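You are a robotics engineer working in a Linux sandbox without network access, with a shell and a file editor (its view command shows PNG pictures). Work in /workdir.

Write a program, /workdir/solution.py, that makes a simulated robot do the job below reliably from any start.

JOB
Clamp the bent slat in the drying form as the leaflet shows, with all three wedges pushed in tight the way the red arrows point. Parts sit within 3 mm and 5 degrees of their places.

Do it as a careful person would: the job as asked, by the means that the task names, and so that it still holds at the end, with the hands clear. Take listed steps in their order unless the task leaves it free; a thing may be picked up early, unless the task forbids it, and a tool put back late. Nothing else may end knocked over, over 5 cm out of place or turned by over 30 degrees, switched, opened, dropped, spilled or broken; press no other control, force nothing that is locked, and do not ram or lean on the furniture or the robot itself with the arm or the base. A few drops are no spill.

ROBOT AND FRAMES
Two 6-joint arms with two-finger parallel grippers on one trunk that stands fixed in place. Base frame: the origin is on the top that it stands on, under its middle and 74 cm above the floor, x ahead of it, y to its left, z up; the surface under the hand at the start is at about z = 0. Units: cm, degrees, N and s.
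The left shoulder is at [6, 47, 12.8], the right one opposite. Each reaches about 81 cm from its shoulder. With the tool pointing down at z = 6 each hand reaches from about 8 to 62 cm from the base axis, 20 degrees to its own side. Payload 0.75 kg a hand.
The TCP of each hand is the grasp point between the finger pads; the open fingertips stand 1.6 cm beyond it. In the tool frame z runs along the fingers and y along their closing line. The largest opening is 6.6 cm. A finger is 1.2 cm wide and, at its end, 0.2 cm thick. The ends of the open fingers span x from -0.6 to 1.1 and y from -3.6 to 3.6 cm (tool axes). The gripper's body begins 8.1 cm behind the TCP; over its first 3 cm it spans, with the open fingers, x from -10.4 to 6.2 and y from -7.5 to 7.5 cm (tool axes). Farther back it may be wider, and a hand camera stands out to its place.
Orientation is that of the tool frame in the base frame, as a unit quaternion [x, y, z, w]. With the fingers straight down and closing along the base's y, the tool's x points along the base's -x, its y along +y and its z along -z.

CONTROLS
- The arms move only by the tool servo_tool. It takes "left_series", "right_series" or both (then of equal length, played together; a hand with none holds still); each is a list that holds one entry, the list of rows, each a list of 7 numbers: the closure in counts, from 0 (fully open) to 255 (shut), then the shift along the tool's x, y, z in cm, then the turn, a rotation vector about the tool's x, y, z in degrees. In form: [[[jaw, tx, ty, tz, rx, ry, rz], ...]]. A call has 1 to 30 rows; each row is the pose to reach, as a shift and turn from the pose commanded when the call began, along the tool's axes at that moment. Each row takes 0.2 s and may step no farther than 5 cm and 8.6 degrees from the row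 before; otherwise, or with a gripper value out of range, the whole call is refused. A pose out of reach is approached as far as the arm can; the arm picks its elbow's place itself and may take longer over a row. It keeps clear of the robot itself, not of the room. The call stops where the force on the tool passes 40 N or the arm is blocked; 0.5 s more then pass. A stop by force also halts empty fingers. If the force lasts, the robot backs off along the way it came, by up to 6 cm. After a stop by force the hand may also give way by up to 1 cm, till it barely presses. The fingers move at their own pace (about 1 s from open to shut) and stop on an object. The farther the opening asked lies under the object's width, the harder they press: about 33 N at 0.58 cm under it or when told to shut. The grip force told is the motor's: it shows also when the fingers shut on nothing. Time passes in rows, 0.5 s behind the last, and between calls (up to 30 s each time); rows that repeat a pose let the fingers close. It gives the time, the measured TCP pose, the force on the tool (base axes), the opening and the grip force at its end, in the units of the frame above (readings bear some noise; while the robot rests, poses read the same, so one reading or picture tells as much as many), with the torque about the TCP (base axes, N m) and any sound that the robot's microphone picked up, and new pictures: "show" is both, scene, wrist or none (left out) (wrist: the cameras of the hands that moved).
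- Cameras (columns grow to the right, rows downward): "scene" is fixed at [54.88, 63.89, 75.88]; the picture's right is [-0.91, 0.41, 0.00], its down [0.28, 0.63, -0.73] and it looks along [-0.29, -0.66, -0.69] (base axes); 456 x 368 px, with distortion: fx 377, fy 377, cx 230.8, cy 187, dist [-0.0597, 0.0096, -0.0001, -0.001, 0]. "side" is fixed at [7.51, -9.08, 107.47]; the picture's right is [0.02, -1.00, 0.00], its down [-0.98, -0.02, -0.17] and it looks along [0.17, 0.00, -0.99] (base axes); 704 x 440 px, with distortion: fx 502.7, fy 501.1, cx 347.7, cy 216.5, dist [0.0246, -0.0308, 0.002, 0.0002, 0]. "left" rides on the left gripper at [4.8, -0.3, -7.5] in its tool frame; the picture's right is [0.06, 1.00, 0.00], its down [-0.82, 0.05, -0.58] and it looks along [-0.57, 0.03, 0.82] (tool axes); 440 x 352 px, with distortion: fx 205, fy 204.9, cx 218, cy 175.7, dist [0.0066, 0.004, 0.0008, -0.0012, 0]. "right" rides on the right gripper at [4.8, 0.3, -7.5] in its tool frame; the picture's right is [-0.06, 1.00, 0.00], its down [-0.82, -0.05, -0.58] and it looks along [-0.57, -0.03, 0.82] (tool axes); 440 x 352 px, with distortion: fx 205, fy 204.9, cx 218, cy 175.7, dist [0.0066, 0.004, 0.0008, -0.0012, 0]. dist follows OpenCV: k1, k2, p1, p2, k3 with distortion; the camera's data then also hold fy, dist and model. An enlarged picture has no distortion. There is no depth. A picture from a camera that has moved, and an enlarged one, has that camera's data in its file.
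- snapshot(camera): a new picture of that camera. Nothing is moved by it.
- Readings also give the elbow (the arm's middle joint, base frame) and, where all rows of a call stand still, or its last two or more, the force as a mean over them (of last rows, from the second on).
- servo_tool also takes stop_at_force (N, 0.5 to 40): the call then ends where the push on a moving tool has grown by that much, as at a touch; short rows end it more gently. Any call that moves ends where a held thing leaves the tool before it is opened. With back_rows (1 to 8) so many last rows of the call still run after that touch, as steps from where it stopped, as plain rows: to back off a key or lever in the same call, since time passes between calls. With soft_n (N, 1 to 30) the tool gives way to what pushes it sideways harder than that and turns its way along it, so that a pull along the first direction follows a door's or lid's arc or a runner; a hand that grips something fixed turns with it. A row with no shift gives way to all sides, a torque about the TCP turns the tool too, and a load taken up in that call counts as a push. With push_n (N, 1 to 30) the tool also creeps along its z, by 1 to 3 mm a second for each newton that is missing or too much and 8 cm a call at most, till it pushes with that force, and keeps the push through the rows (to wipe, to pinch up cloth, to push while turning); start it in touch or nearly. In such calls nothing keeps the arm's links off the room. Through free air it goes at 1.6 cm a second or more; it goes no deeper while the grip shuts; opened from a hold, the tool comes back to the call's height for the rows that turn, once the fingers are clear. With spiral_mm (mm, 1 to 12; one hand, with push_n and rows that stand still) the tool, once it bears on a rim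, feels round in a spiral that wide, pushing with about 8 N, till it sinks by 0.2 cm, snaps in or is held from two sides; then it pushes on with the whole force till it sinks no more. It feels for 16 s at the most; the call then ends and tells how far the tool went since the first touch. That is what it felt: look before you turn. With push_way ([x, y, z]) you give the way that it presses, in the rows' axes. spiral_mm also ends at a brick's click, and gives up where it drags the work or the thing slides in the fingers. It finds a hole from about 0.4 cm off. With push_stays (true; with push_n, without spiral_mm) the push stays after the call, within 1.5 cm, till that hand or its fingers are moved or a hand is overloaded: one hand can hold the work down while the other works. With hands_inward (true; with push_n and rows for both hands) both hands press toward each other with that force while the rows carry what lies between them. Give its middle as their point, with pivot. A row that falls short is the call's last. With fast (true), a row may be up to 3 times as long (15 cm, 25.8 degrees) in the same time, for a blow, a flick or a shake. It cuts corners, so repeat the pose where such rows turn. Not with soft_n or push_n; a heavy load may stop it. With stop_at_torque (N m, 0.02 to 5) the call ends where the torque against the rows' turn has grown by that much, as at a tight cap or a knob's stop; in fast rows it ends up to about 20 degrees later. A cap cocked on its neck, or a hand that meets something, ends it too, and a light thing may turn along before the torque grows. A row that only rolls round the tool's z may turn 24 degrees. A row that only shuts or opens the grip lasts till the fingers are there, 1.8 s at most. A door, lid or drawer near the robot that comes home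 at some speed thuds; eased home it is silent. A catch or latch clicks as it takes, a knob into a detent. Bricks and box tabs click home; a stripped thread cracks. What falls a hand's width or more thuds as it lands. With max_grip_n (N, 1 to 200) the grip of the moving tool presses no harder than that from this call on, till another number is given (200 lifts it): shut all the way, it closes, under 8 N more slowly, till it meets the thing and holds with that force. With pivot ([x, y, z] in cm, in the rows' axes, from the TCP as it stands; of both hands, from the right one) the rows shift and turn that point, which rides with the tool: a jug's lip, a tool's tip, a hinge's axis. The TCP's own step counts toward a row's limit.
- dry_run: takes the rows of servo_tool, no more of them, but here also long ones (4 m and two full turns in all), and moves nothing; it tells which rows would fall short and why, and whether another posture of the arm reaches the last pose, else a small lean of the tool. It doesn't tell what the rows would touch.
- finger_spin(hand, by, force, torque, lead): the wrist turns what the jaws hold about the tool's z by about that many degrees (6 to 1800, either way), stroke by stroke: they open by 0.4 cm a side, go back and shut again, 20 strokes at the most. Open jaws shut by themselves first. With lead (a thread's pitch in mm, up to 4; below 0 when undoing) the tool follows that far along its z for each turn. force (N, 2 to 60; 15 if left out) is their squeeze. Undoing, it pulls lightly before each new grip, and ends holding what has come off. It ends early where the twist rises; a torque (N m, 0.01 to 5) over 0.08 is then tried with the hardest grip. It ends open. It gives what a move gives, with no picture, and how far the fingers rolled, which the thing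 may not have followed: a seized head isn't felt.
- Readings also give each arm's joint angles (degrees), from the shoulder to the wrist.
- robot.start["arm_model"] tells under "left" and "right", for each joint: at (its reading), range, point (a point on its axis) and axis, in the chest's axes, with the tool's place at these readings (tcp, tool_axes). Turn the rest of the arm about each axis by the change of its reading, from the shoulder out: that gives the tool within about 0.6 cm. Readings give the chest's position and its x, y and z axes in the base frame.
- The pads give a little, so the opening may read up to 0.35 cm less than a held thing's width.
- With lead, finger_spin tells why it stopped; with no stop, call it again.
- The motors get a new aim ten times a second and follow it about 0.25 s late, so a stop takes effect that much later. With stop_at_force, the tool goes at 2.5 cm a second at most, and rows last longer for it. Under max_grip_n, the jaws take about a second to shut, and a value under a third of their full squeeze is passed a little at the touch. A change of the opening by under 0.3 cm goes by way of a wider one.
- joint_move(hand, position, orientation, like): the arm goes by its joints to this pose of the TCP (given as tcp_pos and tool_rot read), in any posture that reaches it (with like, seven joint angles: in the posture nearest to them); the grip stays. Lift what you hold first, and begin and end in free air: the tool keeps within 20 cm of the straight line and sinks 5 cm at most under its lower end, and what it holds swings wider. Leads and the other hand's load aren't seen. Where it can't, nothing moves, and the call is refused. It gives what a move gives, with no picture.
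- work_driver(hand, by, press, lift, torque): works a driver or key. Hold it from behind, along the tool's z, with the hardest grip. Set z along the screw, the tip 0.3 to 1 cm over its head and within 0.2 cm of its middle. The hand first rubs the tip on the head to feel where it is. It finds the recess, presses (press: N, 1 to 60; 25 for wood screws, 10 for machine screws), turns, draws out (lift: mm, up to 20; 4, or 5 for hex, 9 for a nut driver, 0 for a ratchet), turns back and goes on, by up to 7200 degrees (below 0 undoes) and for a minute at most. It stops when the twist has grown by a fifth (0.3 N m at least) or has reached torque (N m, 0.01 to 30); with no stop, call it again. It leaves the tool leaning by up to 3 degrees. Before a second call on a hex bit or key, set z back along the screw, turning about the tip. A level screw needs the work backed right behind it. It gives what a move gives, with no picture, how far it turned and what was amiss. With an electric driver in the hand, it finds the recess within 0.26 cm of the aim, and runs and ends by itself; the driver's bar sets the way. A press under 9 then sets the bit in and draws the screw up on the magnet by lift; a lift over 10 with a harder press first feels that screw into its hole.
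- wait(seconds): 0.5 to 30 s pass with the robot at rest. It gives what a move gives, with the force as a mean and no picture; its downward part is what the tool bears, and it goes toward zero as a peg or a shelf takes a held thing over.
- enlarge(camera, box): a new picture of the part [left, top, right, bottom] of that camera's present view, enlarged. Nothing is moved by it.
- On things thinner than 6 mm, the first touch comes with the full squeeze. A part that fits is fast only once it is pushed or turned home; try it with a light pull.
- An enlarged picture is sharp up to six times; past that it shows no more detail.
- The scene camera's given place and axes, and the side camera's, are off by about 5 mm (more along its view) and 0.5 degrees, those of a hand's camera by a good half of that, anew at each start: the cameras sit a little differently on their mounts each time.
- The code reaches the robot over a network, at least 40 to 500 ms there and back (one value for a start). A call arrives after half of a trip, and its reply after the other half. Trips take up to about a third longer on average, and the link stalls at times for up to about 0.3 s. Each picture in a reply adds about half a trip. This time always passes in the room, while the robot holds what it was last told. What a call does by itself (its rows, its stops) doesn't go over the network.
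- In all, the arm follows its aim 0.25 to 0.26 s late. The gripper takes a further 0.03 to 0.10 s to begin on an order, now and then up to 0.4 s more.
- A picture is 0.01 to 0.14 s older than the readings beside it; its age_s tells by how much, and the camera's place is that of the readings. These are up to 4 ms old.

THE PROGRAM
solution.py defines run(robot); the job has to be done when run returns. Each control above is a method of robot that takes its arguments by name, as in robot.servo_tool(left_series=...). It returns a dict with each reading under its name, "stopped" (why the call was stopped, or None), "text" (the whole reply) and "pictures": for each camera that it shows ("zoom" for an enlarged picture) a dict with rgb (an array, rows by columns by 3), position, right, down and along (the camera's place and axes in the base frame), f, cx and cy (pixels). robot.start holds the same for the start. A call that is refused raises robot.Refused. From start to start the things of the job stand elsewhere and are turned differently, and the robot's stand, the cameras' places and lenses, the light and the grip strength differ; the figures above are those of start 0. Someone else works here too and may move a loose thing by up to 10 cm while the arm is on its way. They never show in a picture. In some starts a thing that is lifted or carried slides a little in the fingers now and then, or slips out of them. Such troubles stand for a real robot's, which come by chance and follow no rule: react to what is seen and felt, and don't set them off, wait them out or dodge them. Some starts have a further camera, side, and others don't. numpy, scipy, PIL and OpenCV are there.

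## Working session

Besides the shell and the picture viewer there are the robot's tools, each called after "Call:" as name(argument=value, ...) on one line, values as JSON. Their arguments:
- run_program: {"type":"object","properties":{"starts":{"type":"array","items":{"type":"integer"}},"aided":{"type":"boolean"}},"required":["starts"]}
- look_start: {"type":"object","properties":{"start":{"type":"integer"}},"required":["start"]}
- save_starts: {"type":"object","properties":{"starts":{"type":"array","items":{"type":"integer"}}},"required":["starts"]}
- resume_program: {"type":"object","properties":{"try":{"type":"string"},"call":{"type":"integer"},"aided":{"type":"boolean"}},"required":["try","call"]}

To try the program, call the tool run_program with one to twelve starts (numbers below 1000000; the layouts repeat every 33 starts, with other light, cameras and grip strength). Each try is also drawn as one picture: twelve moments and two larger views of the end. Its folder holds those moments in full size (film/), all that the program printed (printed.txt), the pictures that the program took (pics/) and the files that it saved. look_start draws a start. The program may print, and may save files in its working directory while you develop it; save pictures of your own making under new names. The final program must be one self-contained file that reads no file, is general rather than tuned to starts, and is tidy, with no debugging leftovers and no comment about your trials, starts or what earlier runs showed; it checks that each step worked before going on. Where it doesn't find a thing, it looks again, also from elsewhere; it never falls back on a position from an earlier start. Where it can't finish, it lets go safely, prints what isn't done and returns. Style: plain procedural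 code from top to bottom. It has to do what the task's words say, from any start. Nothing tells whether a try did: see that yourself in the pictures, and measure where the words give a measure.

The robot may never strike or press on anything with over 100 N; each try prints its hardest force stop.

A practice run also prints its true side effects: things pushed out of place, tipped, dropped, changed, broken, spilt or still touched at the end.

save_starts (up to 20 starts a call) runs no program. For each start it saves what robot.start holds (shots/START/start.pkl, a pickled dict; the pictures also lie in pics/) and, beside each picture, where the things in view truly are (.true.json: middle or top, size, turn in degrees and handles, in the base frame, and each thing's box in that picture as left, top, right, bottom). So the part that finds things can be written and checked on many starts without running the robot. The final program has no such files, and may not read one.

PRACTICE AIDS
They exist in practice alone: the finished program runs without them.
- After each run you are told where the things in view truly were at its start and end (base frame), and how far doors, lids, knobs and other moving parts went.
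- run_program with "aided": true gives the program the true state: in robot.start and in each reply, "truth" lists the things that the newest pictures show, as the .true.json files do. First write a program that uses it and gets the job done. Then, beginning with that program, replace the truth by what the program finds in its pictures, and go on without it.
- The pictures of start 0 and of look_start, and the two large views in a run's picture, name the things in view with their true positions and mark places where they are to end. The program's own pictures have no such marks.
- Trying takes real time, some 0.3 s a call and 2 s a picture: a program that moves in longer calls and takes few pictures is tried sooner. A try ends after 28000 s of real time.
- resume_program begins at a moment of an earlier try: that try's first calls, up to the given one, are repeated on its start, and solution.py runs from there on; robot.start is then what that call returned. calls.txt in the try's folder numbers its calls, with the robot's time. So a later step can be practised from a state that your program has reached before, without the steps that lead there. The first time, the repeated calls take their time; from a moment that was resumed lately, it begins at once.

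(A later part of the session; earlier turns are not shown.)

```bash
cd /workdir && cat src/60_handling.py
```

```text
# ---------------------------------------------------------------- keeping track of the parts

SURVEY = {"right": [(16, -20, 29, 70, 15), (18, -24, 29, 130, 5), (25, -33, 30, 30, 12), (24, -52, 30, -20, 10),
                    (38, -46, 30, 0, 0), (42, -32, 30, 0, 0), (38, -17, 29, 10, 0)],
          "left": [(36, 12, 29, -20, 0), (40, 32, 30, 0, 0), (24, 36, 30, -10, 10), (20, 18, 29, -50, 15)]}
LOOK_ALIKES = {"slat": [pose(rot_x(180)), along_arc(2.5), along_arc(-2.5)], "block": [along_arc(2.5), along_arc(-2.5)],
               "dog": [pose(rot_y(180)), shift(0, 0, 1.6), shift(0, 0, -1.6)],
               "wedge": [shift(x, 0, 0) for x in (1.4, -1.4)]
               + [pose(rot_z(180 + k * WEDGE_ANGLE)) for k in (0, 2, -2)]}


def take_over(hand):
    """Gets the other arm out of this one's way."""
    park(OTHER[hand])


def nearest_hands(spot):
    return sorted(SHOULDER, key=lambda hand: norm(tool_pose(hand)[:2, 3] - spot[:2]))


def patch_around(spot, radius):
    return np.c_[circle(spot[:2], radius, 8), np.full(8, spot[2])]


def look_at(points, distance, unlike=(), skip=(), facing=None):
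    hand, tool = plan_look(points, distance, nearest_hands(points.mean(0)), unlike, skip, facing)
    take_over(hand)
    set_jaw(hand, FULL_OPENING)
    travel(hand, tool)
    return look(hand)


def survey(hand):
    take_over(hand)
    set_jaw(hand, FULL_OPENING)
    views = [look_from(hand, pose(pointing_down(yaw, tilt), position)) for *position, yaw, tilt in SURVEY[hand]]
    return [view for view in views if view]


def others_than(thing):
    return [other for other in WORLD["things"]
            if other is not thing and not any(other is held for held in WORLD["held"].values())]


def look_for(thing, radius=14, tries=3):
    """Seeks a part around where it was last known, from one side after another; tells whether it was found."""
    views, spot = [], thing["pose"][:3, 3] * [1, 1, 0]
    spot[2] = support_height(spot) + 1.5
    for _ in range(tries):
        views.append(look_at(patch_around(spot, radius / 2), 36 if thing["kind"] in BANDS else 29,
                             [view["tool"] for view in views], [thing]))
        found = search(views, thing["kind"], 1, spot, radius, others_than(thing), True) if len(views) > 1 else []
        if found and found[0]["trust"] > 0.36:
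            thing.update(found[0])
            return True
    return False


def forget(thing):
    WORLD["things"] = [other for other in WORLD["things"] if other is not thing]


def missing_kinds():
    return [kind for kind, count in NEEDED.items()
            for _ in range(count - sum(thing["kind"] == kind for thing in WORLD["things"]))]


def take_stock(views):
    """Finds the parts that aren't known, with more looks at doubtful ones and for missing ones."""
    spots = [np.array([x, y, 2.0]) for x, y in ((50, -14), (52, -38), (20, -52), (8, -12), (32, -27), (48, 6), (14, 8),
                                                (12, -30), (36, -52), (42, 38), (20, 26), (34, -5))]
    while True:
        doubtful = []
        for kind in dict.fromkeys(missing_kinds()):
            found = search(views, kind, missing_kinds().count(kind), known=WORLD["things"])
            WORLD["things"] += found
            doubtful += [thing for thing in found if thing["trust"] < 0.36]
        for thing in doubtful:
            if not look_for(thing, 5, 2):
                forget(thing)
        missing = [kind for kind in missing_kinds() if kind != "stand"]
        if not missing or not spots:
            return
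        for spot in spots[:6]:
            try:
                views = views + [look_at(patch_around(spot, 5), 27)]
            except Trouble as trouble:
                print("a look was left out:", trouble)
        spots = spots[6:]


def find_again(thing):
    thing["lost"] = False
    if not look_for(thing):
        forget(thing)
        take_stock(survey("right") + survey("left"))


def lies_as_known(views, thing, reach, height_spread=0.15):
    """Refines a part's pose from near views, trying it end for end and slid along too; false where it isn't there."""
    spread = [0.5, 0.5, height_spread, thing["loose"], thing["loose"], 4]
    placed, share = measure(views, thing, spread, reach)
    if share < 0.85:
        other = max((measure(views, {**thing, "pose": thing["pose"] @ change}, spread, reach)
                     for change in LOOK_ALIKES[thing["kind"]]), key=lambda fit: fit[1])
        placed, share = other if other[1] > share + 0.15 else (placed, share)
    merit, area = rate_poses(evidence(views, thing["kind"], (), placed[:3, 3], 15), thing["kind"], placed[None])
    there = share > 0.75 or share > (0.55 if thing["kind"] in BANDS else 0.7) and merit[0] > 0.05 * area[0]
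    if there:
        thing["pose"] = placed
    return there


def corners_of(thing):
    edges = SHAPES[thing["kind"]]["edges"]
    return apply(thing["pose"], edges[::len(edges) // 40, :3])


def with_close_up(view, *things):
    if things[0]["kind"] in BANDS:
        return [view]
    return [look_closely(view, np.vstack([corners_of(thing) for thing in things])) or view]


def align_on_form(view, expected=np.eye(4)):
    """Sets a view's drift by the form that it shows, or else to what is expected, and gives it."""
    view["drift"] = expected
    to_camera, form = inv(camera_pose(view)), form_pose()
    numbers, _, share, found = fit_edges(
        [view], "form", SHAPES["form"]["edges"], lambda trial, _: to_camera @ form @ twist(trial),
        np.zeros(6), np.diag(np.square([0.2, 0.2, 0.12, 0.2, 0.2, 0.3])), 0.45, WORLD["things"])
    if share > 0.72 and found > 25:
        view["drift"] = expected @ form @ twist(numbers) @ inv(form)
    return view["drift"]


# ---------------------------------------------------------------- picking up and putting down

def pick_up(thing, plan):
    """Grips and lifts a part; false where it turns out to lie otherwise than the plan assumes."""
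    hand, grip, kind = plan["hand"], GRIPS[thing["kind"]][plan["grip"]], thing["kind"]
    twin, planned = inv(thing["pose"]) @ plan["from"], thing["pose"]
    high = clear_of(kind, planned, plan["from"] @ grip["pose"], 4)
    take_over(hand)
    set_jaw(hand, FULL_OPENING if room_cost(hand, high, FULL_OPENING, obstacles()) < 1 else plan["opening"])
    travel(hand, high)
    if not lies_as_known(with_close_up(look(hand), thing), thing, 0.9):
        find_again(thing)
        return False
    change = untwist(inv(planned) @ thing["pose"])
    if norm(change[:3]) > 1.5 or norm(change[3:]) > 12:
        return False
    set_jaw(hand, plan["opening"])
    move(hand, clear_of(kind, thing["pose"], thing["pose"] @ twin @ grip["pose"]))
    if not lies_as_known(with_close_up(look(hand), thing), thing, 0.4):
        move(hand, above(tool_pose(hand), 4))
        find_again(thing)
        return False
    tool = thing["pose"] @ twin @ grip["pose"]
    settle(hand, clear_of(kind, thing["pose"], tool), 0.15)
    if feel_down(hand, tool, 0, 0.8, way_out(tool)) > 0.55 or settle(hand, tool, 0.12, tries=3) > 0.5:
        WORLD["shunned"].append((hand, tool))
        thing["lost"] = True
        raise Trouble(f"the fingers don't get round the {kind}")
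    offset = untwist(inv(tool_pose(hand)) @ tool)
    set_jaw(hand, 0)
    thing["pose"] = thing["pose"] @ twin
    thing["in_hand"] = twist(offset * [1, 0, 1, 0, 1, 0]) @ inv(grip["pose"])
    thing.update(width=grip["width"], came_from=thing["pose"])
    WORLD["held"][hand] = thing
    check_hold(hand)
    move(hand, above(tool_pose(hand), 3.5), 1.5)
    check_hold(hand)
    return True


def check_hold(hand):
    thing = WORLD["held"][hand]
    if not -0.75 < opening(hand) - thing["width"] < 0.5:
        raise Trouble(f"the {thing['kind']} isn't in the fingers as it should be")


def measure_in_hand(hand):
    """Sees how the part now sits in the fingers, where it may have slid down or swung; gives the view."""
    thing, view = WORLD["held"][hand], look(hand)
    check_hold(hand)
    start, tip = thing["in_hand"], shift(FINGERTIP)
    thing["pose"] = tool_pose(hand) @ start
    views, swing = with_close_up(view, thing), 6 if thing["kind"] in BANDS else 12

    def place(trial, seen):
        return tool_in_camera(seen, WORLD["calibration"]) @ tip @ twist(trial) @ inv(tip) @ start

    edges, covariance = SHAPES[thing["kind"]]["edges"], np.diag(np.square([0.3, 0.06, 0.3, 2, 4, 2]))
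    priors = [np.r_[-slide * view["tool"][2, :3], 0, angle, 0]
              for slide, angle in itertools.product((0, 0.6, 1.2, 1.8), swing * np.arange(-2, 3))]
    fits = [fit_edges(views, thing["kind"], edges, place, prior, covariance, 0.45) for prior in priors]
    numbers, _, share, found = max(fits, key=lambda fit: fit[2] * fit[3] ** 0.5 * (1 - 0.05 * norm(fit[0][:3])))
    if share < 0.68 or found < 15:
        raise Trouble(f"the {thing['kind']} can't be made out in the hand")
    thing["in_hand"] = tip @ twist(numbers) @ inv(tip) @ start
    thing["pose"] = tool_pose(hand) @ thing["in_hand"]
    return view


def tool_for(hand, placed):
    return placed @ inv(WORLD["held"][hand]["in_hand"])


def carry_over(hand, placed, height):
    """Brings the held part over a pose, and corrects for how it sits in the hand and how the form is seen."""
    travel(hand, above(tool_for(hand, placed), height))
    drift = align_on_form(measure_in_hand(hand))
    move(hand, above(tool_for(hand, drift @ placed), height))
    return drift


def lower(hand, placed, tolerance, point=(0, 0, 0), step=1.2):
    """Moves the held part to a pose in free air, exact to a tolerance at one of its points."""
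    tool = tool_for(hand, placed)
    if move(hand, tool, step)["stopped"]:
        raise Trouble(f"the {WORLD['held'][hand]['kind']} met something on its way down")
    settle(hand, tool, tolerance, apply(WORLD["held"][hand]["in_hand"], point), 4)
    check_hold(hand)


def sinks_to(hand, placed, beyond, allowed):
    """Lowers the held part by feel and tells whether it gets there; if it stops early, it may have slid in the hand."""
    if feel_down(hand, tool_for(hand, placed), beyond) < allowed:
        return True
    measure_in_hand(hand)
    return feel_down(hand, tool_for(hand, placed), beyond) < allowed


def touch_down(hand, placed, beyond=0.25):
    """Lowers the held part till it rests, which has to be about at this pose."""
    if not sinks_to(hand, placed, beyond, 0.9):
        raise Trouble(f"the {WORLD['held'][hand]['kind']} comes to rest too high")
    check_hold(hand)


def let_go(hand, placed):
    """Opens the fingers a little and draws them up and off; gives the part, now taken to be at that pose.

    From a leaning band they draw back first, since it rests on the lower finger.
    """
    thing, tool = WORLD["held"].pop(hand), tool_pose(hand)
    thing["pose"], thing["loose"] = placed, 1.0
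    set_jaw(hand, thing["width"] + 0.7)
    if abs(tool[2, 1]) > 0.6:
        thing["pose"] = stood_up(thing["kind"], placed)
        move(hand, above(tool, 0.3, 6), 0.5, False)
        tool = tool_pose(hand)
    height = clearing_height(thing["kind"], placed, tool)
    drive(hand, straight(tool, above(tool, height), 1.2) + straight(above(tool, height), above(tool, height, 4), 2))
    return thing


def put_down(hand, placed):
    """Stands the held part in an open place; gives the part."""
    aim = carry_over(hand, placed, 4.5) @ placed
    lower(hand, above(aim, 1.2), 0.12)
    touch_down(hand, aim)
    return let_go(hand, placed)


def withdraw(hand):
    """Raises a hand that is among the parts."""
    if tool_pose(hand)[2, 3] < 15:
        move(hand, above(tool_pose(hand), 6), 1.2, False)


def empty_hand(hand):
    """Puts back what a hand holds, by feel where its seat in the fingers can't be seen; gives that part."""
    thing = WORLD["held"][hand]
    if opening(hand) > 0.4:
        try:
            withdraw(hand)
            return put_down(hand, thing["came_from"])
        except Trouble as trouble:
            print("the part is put down by feel:", trouble)
    if opening(hand) > 0.4:
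        withdraw(hand)
        travel(hand, above(tool_for(hand, thing["came_from"]), 6))
        feel_down(hand, tool_for(hand, thing["came_from"]), 0.25)
    return let_go(hand, tool_pose(hand) @ thing["in_hand"])


# ---------------------------------------------------------------- pushing

def still_there(thing, stance):
    """A last look at a part from over the place where a push begins."""
    hand, tool = stance
    take_over(hand)
    set_jaw(hand, FULL_OPENING)
    travel(hand, above(tool, clearing_height(thing["kind"], thing["pose"], tool) + 2.5))
    view, seen = look(hand), dict(thing)
    align_on_form(view)
    return lies_as_known([view], seen, 0.5) and norm(seen["pose"][:3, 3] - thing["pose"][:3, 3]) < 0.6


def push(thing, stance, direction, start, end):
    """Pushes with shut fingertips from start to end along a direction, counted from the stance, or till the part
    bears; gives how far they got."""
    hand, tool = stance
    arm = WORLD["arms"][hand]
    behind = shift((start - 0.6) * direction) @ tool
    over = above(behind, clearing_height(thing["kind"], thing["pose"], behind))
    take_over(hand)
    set_jaw(hand, 0)
    travel(hand, over)
    settle(hand, over, 0.2)
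    if feel_down(hand, behind, 0, 0.8) > 0.55 or settle(hand, behind, 0.15, tries=3) > 0.6:
        WORLD["shunned"].append((hand, tool))
        raise Trouble(f"the fingers don't get behind the {thing['kind']}")

    def reached():
        return (apply(tool_pose(hand), FINGERTIP) - apply(tool, FINGERTIP)) @ direction

    for reach in np.arange(end - 0.55, start - 0.5, -0.7)[::-1]:
        move(hand, shift(reach * direction) @ tool, 0.4, False)
        if reached() < reach - 0.6:
            break
    strain = 0
    while reached() < end - 0.015 and strain < 0.6:
        before, step = reached(), np.clip(0.55 * (end - reached()), 0.025, 0.2)
        send(hand, [shift(step * direction) @ arm["command"]] * 2)
        strain += max(step - (reached() - before), 0.01)
    went = reached()
    thing["pose"] = shift(max(went - start, 0) * direction) @ thing["pose"]
    behind = shift((went - 0.6) * direction) @ tool
    move(hand, behind, 1.0, False)
    move(hand, above(behind, 6))
    return went


def shove_clear(thing):
    """Pushes a part that no grip fits round into the open, and finds it there."""
    stance, direction, length = plan_shove(thing)
    if still_there(thing, stance):
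        push(thing, stance, direction, 0, length)
    find_again(thing)
```

```bash
cd /workdir && grep -n "vstack\|concatenate\|hstack\|np.stack" src/*.py; ls runs/052_start119 | head; wc -l runs/052_start119/calls.txt; ls runs/052_start119/pics | wc -l
```

```text
src/10_geometry.py:216:    return {"solids": solids, "edges": np.vstack(edges)}
src/30_views.py:16:    return np.concatenate(parts).reshape(pixels.shape[:-1] + image.shape[2:])
src/30_views.py:137:            return np.concatenate([(project(view, apply(place(trial, view), match["points"])) * match["across"]).sum(1)
src/30_views.py:140:        trust, noise = (np.concatenate([match[key] for _, match, _ in matches]) for key in ("trust", "noise"))
src/30_views.py:141:        soft = np.concatenate([np.full(len(match["at"]), 0.25 * pixels) for _, match, pixels in matches])
src/60_handling.py:124:    return [look_closely(view, np.vstack([corners_of(thing) for thing in things])) or view]
src/90_run.py:57:    kind, corners = things[0]["kind"], np.vstack([corners_of(thing) for thing in things])
calls.txt
film
film.png
pics
printed.txt
solution.py
730 runs/052_start119/calls.txt
364
```

```bash
cd /workdir && cat src/20_arm.py
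```

```text
# ---------------------------------------------------------------- the arms and their calibration
# Joints: heading, shoulder, elbow, forearm roll, wrist pitch, tool spin.
# The calibration holds the form's x, y, z and yaw, then for each arm six joint offsets and its camera's mount error.

SHOULDER = {"left": np.array([6, 47, 12.8]), "right": np.array([6, -47, 12.8])}
UPPER_ARM, FOREARM, HAND_LENGTH, ELBOW_BEND = 30.6, 30.0, 20.0, 11.25
JOINT_LOW, JOINT_HIGH = np.array([-150, -98, 31, -110, 18, -166]), np.array([150, 67, 168, 110, 121, 166])
OFFSETS = {"left": slice(4, 10), "right": slice(16, 22)}
MOUNT = {"left": slice(10, 16), "right": slice(22, 28)}
CALIBRATION_SPREAD = np.array([20, 20, 0.15, 30] + 2 * [1.0, 0.5, 0.5, 2.5, 2.5, 2.5, 0.2, 0.2, 0.4, 0.25, 0.25, 0.25])
OTHER = {"left": "right", "right": "left"}
FULL_OPENING = 6.6
FINGERTIP = np.array([0.37, 0, 1.53])
CAMERA = np.array([4.8, 0, -7.5])

WORLD = {}


def elbow_of(hand, joints):
    return SHOULDER[hand] + rot_z(joints[0]) @ rot_y(joints[1] + ELBOW_BEND)[:, 2] * UPPER_ARM


def forward(hand, joints):
    forearm = rot_z(joints[0]) @ rot_y(joints[1] + joints[2])
    axes = forearm @ rot_z(joints[3]) @ rot_y(joints[4]) @ rot_z(joints[5])
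    return pose(axes, elbow_of(hand, joints) + forearm[:, 2] * FOREARM + axes[:, 2] * HAND_LENGTH)


def inverse(hand, tool):
    """Joint angles for a tool pose; out of reach, the elbow comes out straight."""
    wrist = tool[:3, 3] - HAND_LENGTH * tool[:3, 2] - SHOULDER[hand]
    out, far = np.hypot(*wrist[:2]), norm(wrist)
    cosine = (UPPER_ARM ** 2 + far ** 2 - FOREARM ** 2) / (2 * UPPER_ARM * far)
    upper = np.arctan2(out, wrist[2]) - np.arccos(min(1, cosine))
    fore = np.degrees(np.arctan2(out - UPPER_ARM * np.sin(upper), wrist[2] - UPPER_ARM * np.cos(upper)))
    upper, heading = np.degrees(upper) - ELBOW_BEND, bearing(wrist)
    rest = (rot_z(heading) @ rot_y(fore)).T @ tool[:3, :3]
    pitch = np.degrees(np.arccos(np.clip(rest[2, 2], -1, 1)))
    return np.array([heading, upper, fore - upper, bearing(rest[:, 2]), pitch, bearing([-rest[2, 0], rest[2, 1]])])


def joint_margin(hand, tool):
    """Degrees left to the nearest joint limit; below zero where the pose is out of reach."""
    joints = inverse(hand, tool) - WORLD["calibration"][OFFSETS[hand]]
    return min((joints - JOINT_LOW).min(), (JOINT_HIGH - joints).min())


def correction(hand, joints, calibration):
    """Turns a pose as read at these joint angles into the true one."""
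    return forward(hand, joints + calibration[OFFSETS[hand]]) @ inv(forward(hand, joints))


def read_pose(hand, reply):
    return pose(Rotation.from_quat(reply[hand + "_tool_rot"]).as_matrix(), reply[hand + "_tcp_pos"])


def tool_pose(hand):
    read = read_pose(hand, WORLD["reply"])
    return correction(hand, inverse(hand, read), WORLD["calibration"]) @ read


def opening(hand):
    return WORLD["reply"][hand + "_grip_width"]


def form_pose(calibration=None):
    calibration = WORLD["calibration"] if calibration is None else calibration
    return pose(rot_z(calibration[3]), calibration[:3])


def obstacles(skip=()):
    """The form and all things known, but for those held or named."""
    skip = [*skip, *WORLD["held"].values()]
    things = [{"kind": "form", "pose": form_pose()}] if WORLD["form_found"] else []
    return things + [thing for thing in WORLD["things"] if not any(thing is other for other in skip)]


# ---------------------------------------------------------------- clearance

def finger_section(z, width):
    """Least and greatest x, then inner and outer y, of a finger at a height z of the tool frame."""
    back = min(FINGERTIP[2] - z, 5.0)
    return -0.12 - 0.5 * back, 0.86 + 0.3 * back, width / 2 + 0.07 * back, width / 2 + 0.15 + 0.47 * back


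def finger_points(width):
    points = []
    for z in (FINGERTIP[2], 1.0, 0.4, -0.3, -1.2, -2.3, -3.5, -5.2):
        x0, x1, inner, outer = finger_section(z, width)
        points += [[x, side * y, z] for x in np.linspace(x0, x1, 3 if z > 0 else 4)
                   for y in (inner, outer) for side in (1, -1)]
    return np.array(points)


BODY_BALLS = np.array(
    [[x, y, z, 1.2] for x in (-2.4, -0.5, 1.4) for y in np.linspace(-6.5, 6.5, 8) for z in (-8.3, -10.3)]
    + [[x, y, z, 1.3] for x, z in ((-9.3, -9.3), (-7, -10.5), (-7.5, -12.5), (-5, -11.5)) for y in (-1.3, 1.3)]
    + [[5, 0, -8.3, 1.4], [3.5, 0, -8.6, 1.0]] + [[0, 0, z, 4.0] for z in (-14, -17, -20)])
HAND_CORE = np.array([[-0.5, 0, -1], [0.3, 4, -5.6], [0.3, -4, -5.6], [-2.2, 0, -9.7], [-5.7, 0, -13]])


def arm_balls(hand, tool, width):
    """The fingers, hand and forearm as rows of centre and radius."""
    elbow, wrist = elbow_of(hand, inverse(hand, tool)), apply(tool, [0, 0, -HAND_LENGTH])
    fingers = apply(tool, finger_points(width))
    return np.r_[np.c_[fingers, np.zeros(len(fingers))], np.c_[apply(tool, BODY_BALLS[:, :3]), BODY_BALLS[:, 3]],
                 np.c_[np.linspace(elbow, wrist, 6)[:-1], np.full(5, 4.0)]]


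def room_distance(points):
    """Distance from the table, the wall behind the leaflet, the arms' feet and the trunk."""
    gaps = [points[:, 2] - WORLD["calibration"][2], WORLD["wall"] - points[:, 0]]
    posts = [(0, 0, 5.8, 9.0), (-2, 0, 4.5, 80.0)]
    posts += [(6, y, radius, top) for y in (47, -47) for radius, top in ((10.3, 2.0), (6.8, 16.0))]
    for x, y, radius, top in posts:
        gaps.append(np.maximum(np.hypot(points[:, 0] - x, points[:, 1] - y) - radius, points[:, 2] - top))
    return np.min(gaps, axis=0)


def balls_clearance(balls, things):
    gaps = np.min([room_distance(balls[:, :3])] + [distance_to(thing, balls[:, :3]) for thing in things], axis=0)
    return (gaps - balls[:, 3]).min()


def arms_apart(hand, tool, other_tool):
    """Gap between the two arms, with each hand taken as a few large balls."""
    spots = np.array([[0, 0, -2, 4.0], [0, 4, -7, 4.5], [0, -4, -7, 4.5],
                      [-7, 0, -11, 4.5], [2, 0, -9, 4.5], [0, 0, -15, 4.5]])
    both = []
    for side, placed in ((hand, tool), (OTHER[hand], other_tool)):
        forearm = np.linspace(elbow_of(side, inverse(side, placed)), apply(placed, [0, 0, -HAND_LENGTH]), 6)
        both.append(np.r_[np.c_[apply(placed, spots[:, :3]), spots[:, 3]], np.c_[forearm, np.full(6, 4.5)]])
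    return (norm(both[0][:, None, :3] - both[1][:, :3], axis=2) - both[0][:, 3:] - both[1][:, 3]).min()


def clearance(hand, tool, width):
    """Least gap around the arm, and what it holds, at a pose on its way."""
    balls = arm_balls(hand, tool, width)
    held = WORLD["held"].get(hand)
    if held:
        points = apply(tool @ held["in_hand"], SHAPES[held["kind"]]["edges"][::3, :3])
        balls = np.r_[balls, np.c_[points, np.zeros(len(points))]]
    return min(balls_clearance(balls, obstacles()), arms_apart(hand, tool, tool_pose(OTHER[hand])))


# ---------------------------------------------------------------- motion

def sag_and_play(hand, joints):
    """How far each joint's command must lead it to bear the arm's weight, and how much more to overcome friction."""
    upper, fore = np.sin(np.radians([joints[1] + ELBOW_BEND, joints[1] + joints[2]]))
    load = 0.008 * (3 * UPPER_ARM * upper + 2 * FOREARM * fore)
    sag = np.array([0, -1.21 * load, -0.5, 0, 0, 0]) + WORLD["arms"][hand]["bias"]
    return sag, np.array([0.12, 0.14 + 0.68 * abs(load), 0.35, 0.1, 0.16, 0.15])


def resting_command(hand):
    """The command that would hold the arm where it is read to be."""
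    joints = inverse(hand, read_pose(hand, WORLD["reply"]))
    return forward(hand, joints + sag_and_play(hand, joints)[0])


def limited_rows(start, goals):
    """Goals with poses put in between wherever one row would step too far."""
    rows = []
    for goal in goals:
        step = untwist(inv(start) @ goal)
        count = int(max(norm(step[:3]) / 4.8, norm(step[3:]) / 8.2)) + 1
        rows += [start @ twist(step * (k + 1) / count) for k in range(count)]
        start = goal
    return rows


def send(hand, goals):
    """Plays commanded poses and keeps track of where the command stands afterwards."""
    arm = WORLD["arms"][hand]
    goals, jaw = limited_rows(arm["command"], goals), int(round(255 * (1 - arm["jaw"] / FULL_OPENING)))
    while goals:
        rows = [untwist(inv(arm["command"]) @ goal) for goal in goals[:30]]
        count = next((k for k, row in enumerate(rows) if norm(row[3:]) > 160), len(rows))
        series = [[[jaw, *map(float, row)] for row in rows[:count]]]
        reply = WORLD["reply"] = WORLD["robot"].servo_tool(**{hand + "_series": series})
        read, played, goals = read_pose(hand, reply), [arm["command"]] + goals[:count], goals[count:]
        arm["command"] = played[-1].copy()
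        if reply["stopped"]:
            line = [a @ twist(untwist(inv(a) @ b) * share) for a, b in zip(played, played[1:])
                    for share in np.linspace(0, 1, 5)]
            arm["command"] = min(line, key=lambda goal: norm(untwist(inv(goal) @ read) * [1, 1, 1, 0.3, 0.3, 0.3]))
            arm["in_step"], goals = False, []
        miss = untwist(inv(arm["command"]) @ read)
        if "out of reach" in reply["text"] or norm(miss[:3]) > 4 or norm(miss[3:]) > 6:
            arm["command"], arm["in_step"] = resting_command(hand), False
    return reply


def get_in_step(hand):
    """In free air, makes the command known again: rows count from it, and a stop leaves it uncertain."""
    arm = WORLD["arms"][hand]
    if not arm["in_step"]:
        arm["bias"] = np.zeros(6)
        command = resting_command(hand)
        try:
            WORLD["reply"] = WORLD["robot"].joint_move(
                hand=hand, position=command[:3, 3].tolist(), like=list(WORLD["reply"][hand + "_joint angles"]),
                orientation=Rotation.from_matrix(command[:3, :3]).as_quat().tolist())
            arm["command"], arm["in_step"] = command, True
        except WORLD["robot"].Refused as refusal:
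            print("the command stays as estimated:", refusal)


def drive(hand, path, free=True):
    """Moves through true poses, leading each joint by its sag and play; in free air it learns what is left over."""
    arm = WORLD["arms"][hand]
    start = joints = inverse(hand, read_pose(hand, WORLD["reply"]))
    sag, play = sag_and_play(hand, joints)
    lead = np.clip((inverse(hand, arm["command"]) - joints - sag) / play, -1, 1)
    goals = []
    for tool in path:
        wanted = inverse(hand, tool) - WORLD["calibration"][OFFSETS[hand]]
        lead, joints = np.clip(lead + (wanted - joints) / 0.12, -1, 1), wanted
        sag, play = sag_and_play(hand, joints)
        goals.append(forward(hand, joints + sag + lead * play))
    reply = send(hand, goals)
    if free and arm["in_step"]:
        reached = inverse(hand, read_pose(hand, reply))
        lag = inverse(hand, arm["command"]) - reached - sag
        moved = (abs(lead) == 1) & (abs(reached - start) > 0.15) & (abs(joints - start) < 12)
        change = np.where(moved, 0.7 * (lag - lead * play), np.clip(0, lag - play, lag + play))
        arm["bias"] = np.clip(arm["bias"] + change, -2, 2)
    return reply


def eased(length):
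    """Shares of a way for each row, slow at both ends; length is the number of rows at full speed."""
    count = int(1.4 * length) + 2
    t = np.arange(1, count + 1) / count
    return t * t * (3 - 2 * t)


def straight(start, goal, step):
    way = untwist(inv(start) @ goal)
    return [start @ twist(way * share) for share in eased(max(norm(way[:3]) / step, norm(way[3:]) / 6))]


def move(hand, goal, step=2.0, free=True):
    return drive(hand, straight(tool_pose(hand), goal, step), free)


def feel_down(hand, goal, beyond, step=0.35, up=np.array([0, 0, 1.0])):
    """Sinks to a pose and beyond it, but no farther than the tool follows; gives how far above the pose it stays."""
    def left():
        return (tool_pose(hand) - goal)[:3, 3] @ up

    for height in np.arange(-beyond, left() - 0.1, step)[::-1]:
        reply = drive(hand, [shift(height * up) @ goal] * 2, False)
        if reply["stopped"] or left() - height > (0.5 if reply[hand + "_contact_force"][2] > 4.5 else 1.1):
            break
    return left()


def settle(hand, goal, tolerance=0.1, point=FINGERTIP, tries=6):
    """Corrects in free air till a point of the tool is within tolerance sideways; gives the miss that is left."""
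    for attempt in range(tries + 1):
        miss = apply(goal, point) - apply(tool_pose(hand), point)
        size = norm(miss * [1, 1, 0.5])
        if size < tolerance or attempt == tries:
            return size
        drive(hand, [goal])


def set_jaw(hand, width):
    arm = WORLD["arms"][hand]
    arm["jaw"] = float(np.clip(width, 0, FULL_OPENING))
    return send(hand, [arm["command"]] * 3)


def way_state(hand, tool):
    """Wrist centre, yaw (unwound as the tool's spin joint has it) and tilt: the terms in which ways are laid."""
    level = tool[:3, :3] @ pointing_down(0).T
    yaw = bearing([level[0, 0] + level[1, 1], level[1, 0] - level[0, 1]])
    joints = inverse(hand, tool)
    yaw = joints[0] - joints[5] + wrap(yaw - joints[0] + joints[5])
    tilt = Rotation.from_matrix(pointing_down(yaw).T @ tool[:3, :3]).as_rotvec(degrees=True)
    return np.r_[apply(tool, [0, 0, -HAND_LENGTH]), yaw, tilt[:2]]


def way_pose(state):
    axes = pointing_down(state[3]) @ rot_vec([*state[4:], 0])
    return pose(axes, state[:3] + HAND_LENGTH * axes[:, 2])


def raised(hand, state, height):
    """The state with its wrist at least that high, drawn in towards the shoulder where the reach asks for it."""
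    wrist = np.r_[state[:2], max(state[2], height)] - SHOULDER[hand]
    wrist[:2] *= min(1, np.sqrt(max(59.0 ** 2 - wrist[2] ** 2, 1)) / norm(wrist[:2]))
    return np.r_[wrist + SHOULDER[hand], state[3:]]


def way_through(states):
    states = np.array(states)
    steps = np.diff(states, axis=0)
    lengths = np.maximum((norm(steps[:, :3], axis=1) + 0.35 * norm(steps[:, 4:], axis=1)) / 4.2,
                         norm(steps[:, 3:], axis=1) / 7.5)
    marks = np.r_[0, np.cumsum(lengths + 1e-6)]
    return [way_pose(np.array([np.interp(share * marks[-1], marks, column) for column in states.T]))
            for share in eased(marks[-1])]


def simple_ways(hand, first, last):
    """Ways of growing height that turn the tool all along or halfway, then such as turn it over either end."""
    for at_ends, height in itertools.product((False, True), (0, 31, 34, 37, 41, 46, 52)):
        rise, fall = raised(hand, first, height), raised(hand, last, height)
        middle = (rise + fall)[:3] / 2
        middle[:2] = SHOULDER[hand][:2] + 36 * unit(middle[:2] - SHOULDER[hand][:2])
        for spot in (fall[:3], rise[:3]) if at_ends else (None, middle):
            turn = [] if spot is None else [np.r_[spot, first[3:]], np.r_[spot, last[3:]]]
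            yield way_through([first, rise, *turn, fall, last])


def ways_round_trunk(hand, first, last):
    """Ways that at either end step away from the trunk and then draw in towards the arm's own shoulder."""
    for height, aside, radius in itertools.product((29, 34, 41), (0, 5, 10), (30, 23)):
        legs = []
        for end in (first, last):
            up = raised(hand, end, height)
            off = raised(hand, up + np.r_[aside * (norm(up[:2]) < 24) * unit(up[:2]), np.zeros(4)], height)
            near = SHOULDER[hand][:2] + radius * unit(off[:2] - SHOULDER[hand][:2])
            legs.append([end, up, off, np.r_[near, off[2:]]])
        yield way_through(legs[0] + legs[1][::-1])


def plan_way(hand, goal):
    """The first simple way to the goal that keeps clear of everything, or else the clearest."""
    start = tool_pose(hand)
    width = max(opening(hand), WORLD["arms"][hand]["jaw"])
    wanted = min(2.0, clearance(hand, start, width) - 0.2, clearance(hand, goal, width) - 0.2)
    slack = min(0, joint_margin(hand, start), joint_margin(hand, goal)) - 2
    best, ends = (-np.inf, None), (way_state(hand, start), way_state(hand, goal))
    for way in itertools.chain(simple_ways(hand, *ends), ways_round_trunk(hand, *ends)):
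        gap = np.inf
        for tool in way:
            near_end = min(norm(tool[:3, 3] - end[:3, 3]) for end in (start, goal))
            gap = min(gap, clearance(hand, tool, width) - min(2.0, wanted + 0.15 * near_end),
                      (joint_margin(hand, tool) - slack) / 3)
            if gap < best[0]:
                break
        if gap >= 0:
            return way
        best = max(best, (gap, way), key=lambda entry: entry[0])
    if best[0] < -2.0:
        raise Trouble(f"the {hand} arm finds no clear way")
    return best[1]


def travel(hand, goal):
    """Goes to a pose in free air."""
    for _ in range(2):
        get_in_step(hand)
        stopped = drive(hand, plan_way(hand, goal))["stopped"]
        if stopped:
            raise Trouble(f"the {hand} arm was stopped on its way: {stopped}")
        get_in_step(hand)
        miss = untwist(inv(goal) @ tool_pose(hand))
        if norm(miss[:3]) < 1.8 and norm(miss[3:]) < 4:
            return
    WORLD["shunned"].append((hand, goal))
    raise Trouble(f"the {hand} arm doesn't get to where it was sent")


def parking_pose(hand):
    side = np.sign(SHOULDER[hand][1])
    return pose(pointing_down(-20 * side), (30, 42 * side, 28))


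def park(hand):
    if norm(tool_pose(hand)[:3, 3] - parking_pose(hand)[:3, 3]) > 3:
        travel(hand, parking_pose(hand))
```

```bash
cd /workdir && cat src/50_planning.py
```

```text
# ---------------------------------------------------------------- choosing grips and postures
# A grip is the tool's pose in the part's frame, with the part's width between the fingers.

def make_grip(axes, tip, width, cost=0.0):
    return {"pose": pose(axes, np.array(tip) - axes @ FINGERTIP), "width": width, "cost": cost}


def dog_grip(tilt):
    """Grips that have the camera look along the dog cost more, since they show little of it and hide the hole."""
    axes = pointing_down(0, tilt)
    tip = axes[:, 2] * 0.6 + [0, 0, 1.7 if abs(tilt) < 60 else 0.9]
    return make_grip(axes, tip, 2 * DOG_RADIUS, 4 * np.exp(-((tilt - 25) / 22) ** 2))


def wedge_grip(axes):
    """Across the thickness near the thick end; from far over the thin end, in the middle, so that it can't swing."""
    if axes[0, 2] < -0.6:
        return make_grip(axes, (-0.2, 0, 0.25), 1.8)
    return make_grip(axes, (-1.7, 0, WEDGE_HEIGHT / 2 - 0.95), 2.12)


def flat_wedge_grip(axes):
    """Across the height of a wedge that lies on its side."""
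    axes = rot_x(-90) @ axes
    return make_grip(axes, axes[:, 2] * 0.25 - [1.5, 0, 0], WEDGE_HEIGHT)


def band_grips(radii, height, crown, depths):
    """Grips across the thickness of a band that stands, and across the height of one that lies.

    Those off its middle or less deep cost more; they serve where it is close to something else.
    """
    grips, thickness = [], np.ptp(radii)
    for yaw, angle in itertools.product((90, 270), (0, 7, -7, 14, -14)):
        lower, here = crown * (angle / ARC_HALF_ANGLE) ** 2, []
        for depth in depths:
            cost = abs(angle) / 3 + 3.5 * (depths[0] - depth)
            here += [make_grip(pointing_down(yaw, tilt), (0, 0, height / 2 - depth), thickness, cost)
                     for tilt in ((-18, 0, 18) if cost else range(-35, 36, 7))]
        for side, tilt in itertools.product((1, -1), (-18, 0, 18)):
            axes, tip = rot_y(90 * side) @ pointing_down(yaw, tilt), (-side * (thickness / 2 - 0.2), 0, -lower / 2)
            here.append(make_grip(axes, tip, height - lower + 0.2, abs(angle) / 2))
        grips += [{**grip, "pose": along_arc(angle, np.mean(radii)) @ grip["pose"]} for grip in here]
    return grips


GRIPS = {
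    "slat": band_grips(SLAT_RADII, SLAT_HEIGHT, SLAT_CROWN, (3.2, 1.7)),
    "block": band_grips(BLOCK_RADII, BLOCK_HEIGHT, 0, (2.1,)),
    "wedge": [wedge_grip(pointing_down(yaw, tilt)) for yaw in (0, 180) for tilt in range(-48, 49, 8)]
    + [flat_wedge_grip(pointing_down(yaw, tilt)) for yaw in (0, 180) for tilt in (-46, -40, -20, 0, 20, 40, 46)],
    "dog": [dog_grip(side * tilt) for tilt in (12, 24, 36, 45, 54, 70, 90, 110, 135) for side in (1, -1)]
    + [dog_grip(0), dog_grip(180)],
}
RAISING_ROLL = {"slat": 61, "block": 52}
BENCH_HALF_WIDTH = 51
SYMMETRIES = {"slat": [np.eye(4)], "block": [np.eye(4)], "wedge": [np.eye(4), pose(rot_x(180))],
              "dog": [pose(rot_z(angle)) for angle in range(0, 360, 15)]}


def above(tool, height, back=0.0):
    return shift(0, 0, height) @ tool @ shift(0, 0, -back)


def way_out(tool):
    """The most upward direction in which the fingers slide off a part: straight up but for a hand rolled a little."""
    across = tool[:3, 1] * (0.15 < abs(tool[2, 1]) < 0.76)
    return unit([0, 0, 1] - across[2] * across)


def clearing_height(kind, placed, tool):
    """How far the tool must rise for its fingertips to clear the part that they grip."""
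    top = (apply(placed, SHAPES[kind]["edges"][:, :3]) @ way_out(tool)).max()
    return min(top - apply(tool, FINGERTIP) @ way_out(tool) + 1.0, 5.5)


def clear_of(kind, placed, tool, back=0.0):
    """The tool drawn up off a part, and then back along its fingers."""
    return shift(clearing_height(kind, placed, tool) * way_out(tool)) @ tool @ shift(0, 0, -back)


def posture_cost(hand, tool):
    """Grows near the joints' limits, at long reach, near the arm's foot or the other arm, and near failed poses."""
    margin = joint_margin(hand, tool)
    foot = norm(apply(tool, HAND_CORE) - SHOULDER[hand] + [0, 0, 9.7], axis=1).min() - 15
    if margin < 2 or foot < -0.3:
        return np.inf
    reach = norm(apply(tool, [0, 0, -HAND_LENGTH]) - SHOULDER[hand])
    crowding = max(0, 28 - norm(tool[:2, 3] - parking_pose(OTHER[hand])[:2, 3]))
    failed = sum(side == hand and norm(untwist(inv(other) @ tool) / [9, 9, 9, 25, 25, 25]) < 1
                 for side, other in WORLD["shunned"])
    return (0.12 * max(0, 14 - margin) + (max(0, reach - 49) / 6.5) ** 2 + 4 * max(0, 1.6 - foot) ** 2 + 0.5 * crowding
            + 9 * failed)


def room_cost(hand, tool, width, things, handled=()):
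    """Grows as the fingers come near other things, or the rest of the arm near anything."""
    balls = arm_balls(hand, tool, width)
    fingers = balls_clearance(balls[balls[:, 3] == 0], things)
    body = balls_clearance(balls[balls[:, 3] > 0], [*things, *handled])
    return np.inf if fingers < 0.03 or body < 0.7 else 5 * max(0, 0.6 - fingers) + 1.2 * max(0, 2.5 - body)


def stances(kind, placed, things, margins, only=None, rolled=False):
    """For each hand and grip, the best way to hold a part at a pose: cost, tool pose, part's pose and opening."""
    best, part = {}, {"kind": kind, "pose": placed}
    for hand, (number, grip) in itertools.product(SHOULDER, enumerate(GRIPS[kind])):
        if only is not None and (hand, number) not in only:
            continue
        options = []
        for twin in (placed @ symmetry for symmetry in SYMMETRIES[kind]):
            tool = twin @ grip["pose"]
            if rolled or abs(tool[2, 1]) < (0.15 if kind == "dog" else 0.74) and tool[2, 2] < -0.55:
                cost = posture_cost(hand, tool) + 7 * (1 + tool[2, 2]) + grip["cost"] / 2
                if cost < np.inf:
                    high = clear_of(kind, placed, tool, 4)
                    options.append((cost + 0.5 * posture_cost(hand, high), tool, twin, high))
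        for cost, tool, twin, high in sorted(options, key=lambda option: option[0]):
            if cost >= best.get((hand, number), [np.inf])[0]:
                break
            for extra, margin in enumerate(margins):
                width = min(grip["width"] + margin, FULL_OPENING)
                total = cost + 1.5 * extra + room_cost(hand, tool, width, things, [part])
                if total < best.get((hand, number), [np.inf])[0] and room_cost(hand, high, width, things) < np.inf:
                    best[hand, number] = (total, tool, twin, width)
    return best


def ways_to_pick(thing, things):
    """The stances for picking a part up. Beside something tall the hand may lean away and tip a wedge as it shuts."""
    kind, placed = thing["kind"], thing["pose"]
    picks = stances(kind, placed, things, (1.6, 0.7))
    if kind == "wedge" and abs(placed[2, 2]) > 0.97 and all(pick[0] > 3 for pick in picks.values()):
        pivot = shift(placed[:3, 3] + [0, 0, WEDGE_HEIGHT / 2 - 0.5])
        for roll in (20, -20, 30, -30):
            tipped = pivot @ pose(rot_vec(roll * placed[:3, 0])) @ inv(pivot) @ placed
            for key, (cost, *stance) in stances(kind, tipped, things, (1.6,)).items():
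                if cost + abs(roll) / 7 < picks.get(key, [np.inf])[0]:
                    picks[key] = (cost + abs(roll) / 7, *stance)
    return picks


def pair_up(picks, puts):
    """The cheapest hand and grip that serve both to pick a part up and to put it down."""
    plans = [{"cost": picks[key][0] + puts[key][0], "hand": key[0], "grip": key[1], "from": picks[key][2],
              "opening": picks[key][3], "to": puts[key][2]} for key in picks if key in puts]
    return min(plans, key=lambda plan: plan["cost"], default={"cost": np.inf})


def from_feet(points):
    return np.min([norm(points[:, :2] - shoulder[:2], axis=1) for shoulder in SHOULDER.values()], axis=0)


def open_room(thing, points):
    """How far points are from all other things, the arms' feet, the trunk and the ends of the bench."""
    bounds = [from_feet(points) - 11, norm(points[:, :2], axis=1) - 10,
              BENCH_HALF_WIDTH - abs(points[:, 1] - form_pose()[1, 3])]
    return np.min([distance_to(other, points, 20) for other in obstacles([thing])] + bounds, axis=0)


def free_spots(thing, count):
    """The most open places on the table to set a part down on, within easy reach of an arm."""
    spots = np.array([[x, y, 3.0] for x in range(12, 50, 3) for y in range(-48, 49, 3)])
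    room = open_room(thing, spots)
    merit = np.where(room > 4.5, np.minimum(room, 19 if thing["kind"] in BANDS else 10), -np.inf)
    merit -= 0.04 * norm(spots - thing["pose"][:3, 3], axis=1) + 0.1 * abs(from_feet(spots) - 33)
    chosen = []
    while len(chosen) < count and merit.max() > -np.inf:
        chosen.append(spots[merit.argmax()])
        merit[norm(spots - chosen[-1], axis=1) < 13] = -np.inf
    return chosen


def open_poses(thing, axes, spots, yaws):
    """A part set down on each spot and turned each way, where that leaves room round it; gives pose and room."""
    for spot, yaw in itertools.product(spots, yaws):
        placed = set_down(thing["kind"], pose(rot_z(yaw) @ axes, spot)[None])[0]
        room = open_room(thing, corners_of({**thing, "pose": placed})).min()
        if room > 1.5:
            yield placed, room


def interim_poses(thing):
    """Stable poses in which a part may be set down to be gripped anew, each with the room that it has."""
    kind, upright = thing["kind"], thing["pose"][2, 2] > 0.97
    fallen = {"dog": [rot_y(90)], "wedge": [axes for axes, _, _ in RESTS["wedge"]]}
    rests = [np.eye(3)] if upright or kind in BANDS else fallen[kind]
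    spots, yaws = free_spots(thing, 4), range(0, 360, 360 if kind == "dog" and upright else 45)
    return [entry for axes in rests for entry in open_poses(thing, axes, spots, yaws)]


def stood_up(kind, placed):
    """The upright pose that a band leaning past its tipping point falls into."""
    return set_down(kind, pose(rot_z(bearing(placed[:3, 1]) - 90), placed[:3, 3])[None])[0]


def plan_raising(thing, picks, things):
    """How to take a band that lies on its side to an open place, rolled so far that it tips upright when let go."""
    kind, plans = thing["kind"], [{"cost": np.inf}]
    lean = rot_y(-np.sign(thing["pose"][2, 0]) * (90 - RAISING_ROLL[kind]))
    for leaning, room in open_poses(thing, lean, free_spots(thing, 5), range(0, 360, 20)):
        plan = pair_up(picks, stances(kind, above(leaning, 1.5), things, (0,), picks, True))
        plans.append({**plan, "cost": plan["cost"] + max(0, 5 - room), "to": leaning, "final": False})
    return min(plans, key=lambda plan: plan["cost"])


def one_regrip_before(interims, puts):
    """For each hand and grip, the best stance at an interim pose from which a new grip leads on to one of the puts."""
    best = {}
    for holds, room in interims:
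        onward = pair_up(holds, puts)["cost"] + 6 + max(0, 4 - room)
        for key, (cost, *stance) in holds.items():
            if cost + onward < best.get(key, [np.inf])[0]:
                best[key] = (cost + onward, *stance)
    return best


def plan_carry(thing, goal, by_way=True):
    """How to bring a part to its goal; where one grip won't do it well, the plan leads to an interim pose."""
    kind, things = thing["kind"], obstacles([thing])
    picks, puts = ways_to_pick(thing, things), stances(kind, goal, things, (0.7,))
    if not puts:
        raise Trouble(f"no hand has room to put the {kind} in its place")
    if kind in BANDS and abs(thing["pose"][2, 2]) < 0.7 and by_way:
        return plan_raising(thing, picks, things)
    plan = {**pair_up(picks, puts), "final": True}
    if plan["cost"] > 14 and by_way and picks:
        interims = [(stances(kind, interim, things, (1.6,)), room) for interim, room in interim_poses(thing)]
        for _ in range(3):
            puts = one_regrip_before(interims, puts)
            plan = min(plan, {**pair_up(picks, puts), "final": False}, key=lambda option: option["cost"])
    return plan


def plan_push(thing, spot, direction, length, hands):
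    """Hand and tool pose with the shut fingertips leading at a spot, to push along a level direction."""
    things, options = obstacles([thing]), []
    sides = ((180, 16), (0, 25), (90, 29), (270, 29))
    for hand, (yaw, lead), more, lean in itertools.product(hands, sides, (0, 8), (0, -15, 15, -30, 30)):
        axes = rot_z(bearing(direction)) @ rot_x(lean) @ rot_y(-lead - more) @ pointing_down(yaw)
        front = {180: [0.86, 0, 0], 0: [-0.12, 0, 0], 90: [0.37, -0.15, 0], 270: [0.37, 0.15, 0]}[yaw]
        tool = pose(axes, spot - axes @ (np.array(front) + [0, 0, FINGERTIP[2]]))
        stroke = [shift(direction * reach) @ tool for reach in np.linspace(-0.6, length, 2 + int(abs(length) / 4))]
        ends = (stroke[0], stroke[-1], above(stroke[0], 5))
        cost = sum(posture_cost(hand, end) for end in ends) / 2 + 7 * (1 + tool[2, 2])
        options.append((cost + 0.004 * abs(way_state(hand, tool)[3] - way_state(hand, tool_pose(hand))[3])
                        + 1.5 * (hand != hands[0]), hand, tool, stroke))
    best = (np.inf, None, None)
    for cost, hand, tool, stroke in sorted(options, key=lambda option: option[0]):
        if cost < best[0]:
            cost += max(room_cost(hand, end, 0, things, [thing]) for end in stroke)
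            best = min(best, (cost, hand, tool), key=lambda option: option[0])
    if best[0] == np.inf:
        raise Trouble(f"no hand has room to push the {thing['kind']}")
    return best[1:]


def plan_shove(thing):
    """Stance, direction and length of the shortest push that brings a hemmed-in part to where it can be gripped.

    A band is pushed across its length only, as the fingertips would glance off its curve.
    """
    things, placed, plans = obstacles([thing]), thing["pose"], []
    level = placed[:3, np.argmin(abs(placed[2, :3]))]
    for direction in (rot_z(bearing(level) + angle)[:, 0] for angle in range(0, 360, 90)):
        if thing["kind"] in BANDS and abs(direction @ placed[:3, 1]) > 0.7:
            continue
        for length in range(2, 19, 2):
            corners = corners_of(thing) + length * direction + [0, 0, 0.4]
            if min(distance_to(other, corners).min() for other in things) < -0.2:
                break
            holds = stances(thing["kind"], shift((length - 1.5) * direction) @ placed, things, (1.6,))
            if sum(hold[0] < 9 for hold in holds.values()) > 2:
                plans.append((length, direction))
                break
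    for length, direction in sorted(plans, key=lambda plan: plan[0]):
        behind = placed[:3, 3] - 20 * direction
        spot = behind + direction * first_hit(thing, behind, direction[None])[0]
        try:
            return plan_push(thing, spot, direction, length, nearest_hands(spot)), direction, length
        except Trouble:
            continue
    raise Trouble(f"there is no way to grip the {thing['kind']} and bring it to its place")


def plan_look(points, distance, hands, unlike, skip, facing):
    """Hand and tool pose whose camera shows points from a distance, from another side than the poses unlike.

    With facing, a bearing, it looks that way at a slant.
    """
    options, things, spot = [], obstacles(), (points.min(0) + points.max(0)) / 2
    yaws = range(0, 360, 20) if facing is None else facing + np.array([-7, 0, 7])
    tilts = (-20, 0, 18) if facing is None else (-24, -14, -4)
    for hand, yaw, tilt in itertools.product(hands, yaws, tilts):
        axes, view = pointing_down(yaw, tilt), WORLD["first_views"][hand]
        eye = spot - axes @ [-0.31, 0, 0.95] * distance
        tool = pose(axes, eye - axes @ CAMERA)
        cost = posture_cost(hand, tool) + 0.02 * abs(tilt - 8) + 2 * (hand != hands[0])
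        if cost < np.inf:
            pixels = project(view, apply(inv(view["camera"]) @ view["tool"] @ inv(tool), points))
            cost += 10 * np.mean(sample(255 - view["mask"], pixels) < 255)
            cost += 0.004 * abs(way_state(hand, tool)[3] - way_state(hand, tool_pose(hand))[3])
            cost += sum(max(0, 5 - norm(untwist(inv(other) @ tool)[3:]) / 20) for other in unlike)
            options.append((cost, hand, tool, eye))
    best = (np.inf, None, None)
    for cost, hand, tool, eye in sorted(options, key=lambda option: option[0]):
        if cost < best[0] and balls_clearance(arm_balls(hand, tool, FULL_OPENING), things) > 2.5:
            hits = np.min([first_hit(thing, eye, points - eye) for thing in obstacles(skip)], axis=0)
            best = min(best, (cost + 6 * np.mean(hits < 1 - 0.6 / distance), hand, tool), key=lambda option: option[0])
    if best[0] == np.inf:
        raise Trouble("no camera can be brought to look there")
    return best[1:]
```

```bash
cd /workdir && head -5 runs/052_start119/calls.txt | cut -c1-200; awk '{print}' runs/052_start119/calls.txt | cut -c1-90 | grep -n "joint_move" | head -40; ls runs/052_start119/film
```

```text
1 0.8 s joint_move
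2 3.8 s servo_tool
3 4.6 s joint_move
4 6.3 s servo_tool
5 6.4 s snapshot
1:1 0.8 s joint_move
3:3 4.6 s joint_move
51:51 93.1 s joint_move
53:53 97.6 s joint_move
684:684 954.5 s joint_move
704:704 973.8 s joint_move
00_0s.png
01_44s.png
02_85s.png
03_113s.png
04_161s.png
05_230s.png
06_325s.png
07_456s.png
08_632s.png
09_743s.png
10_869s.png
11_1006s.png
```

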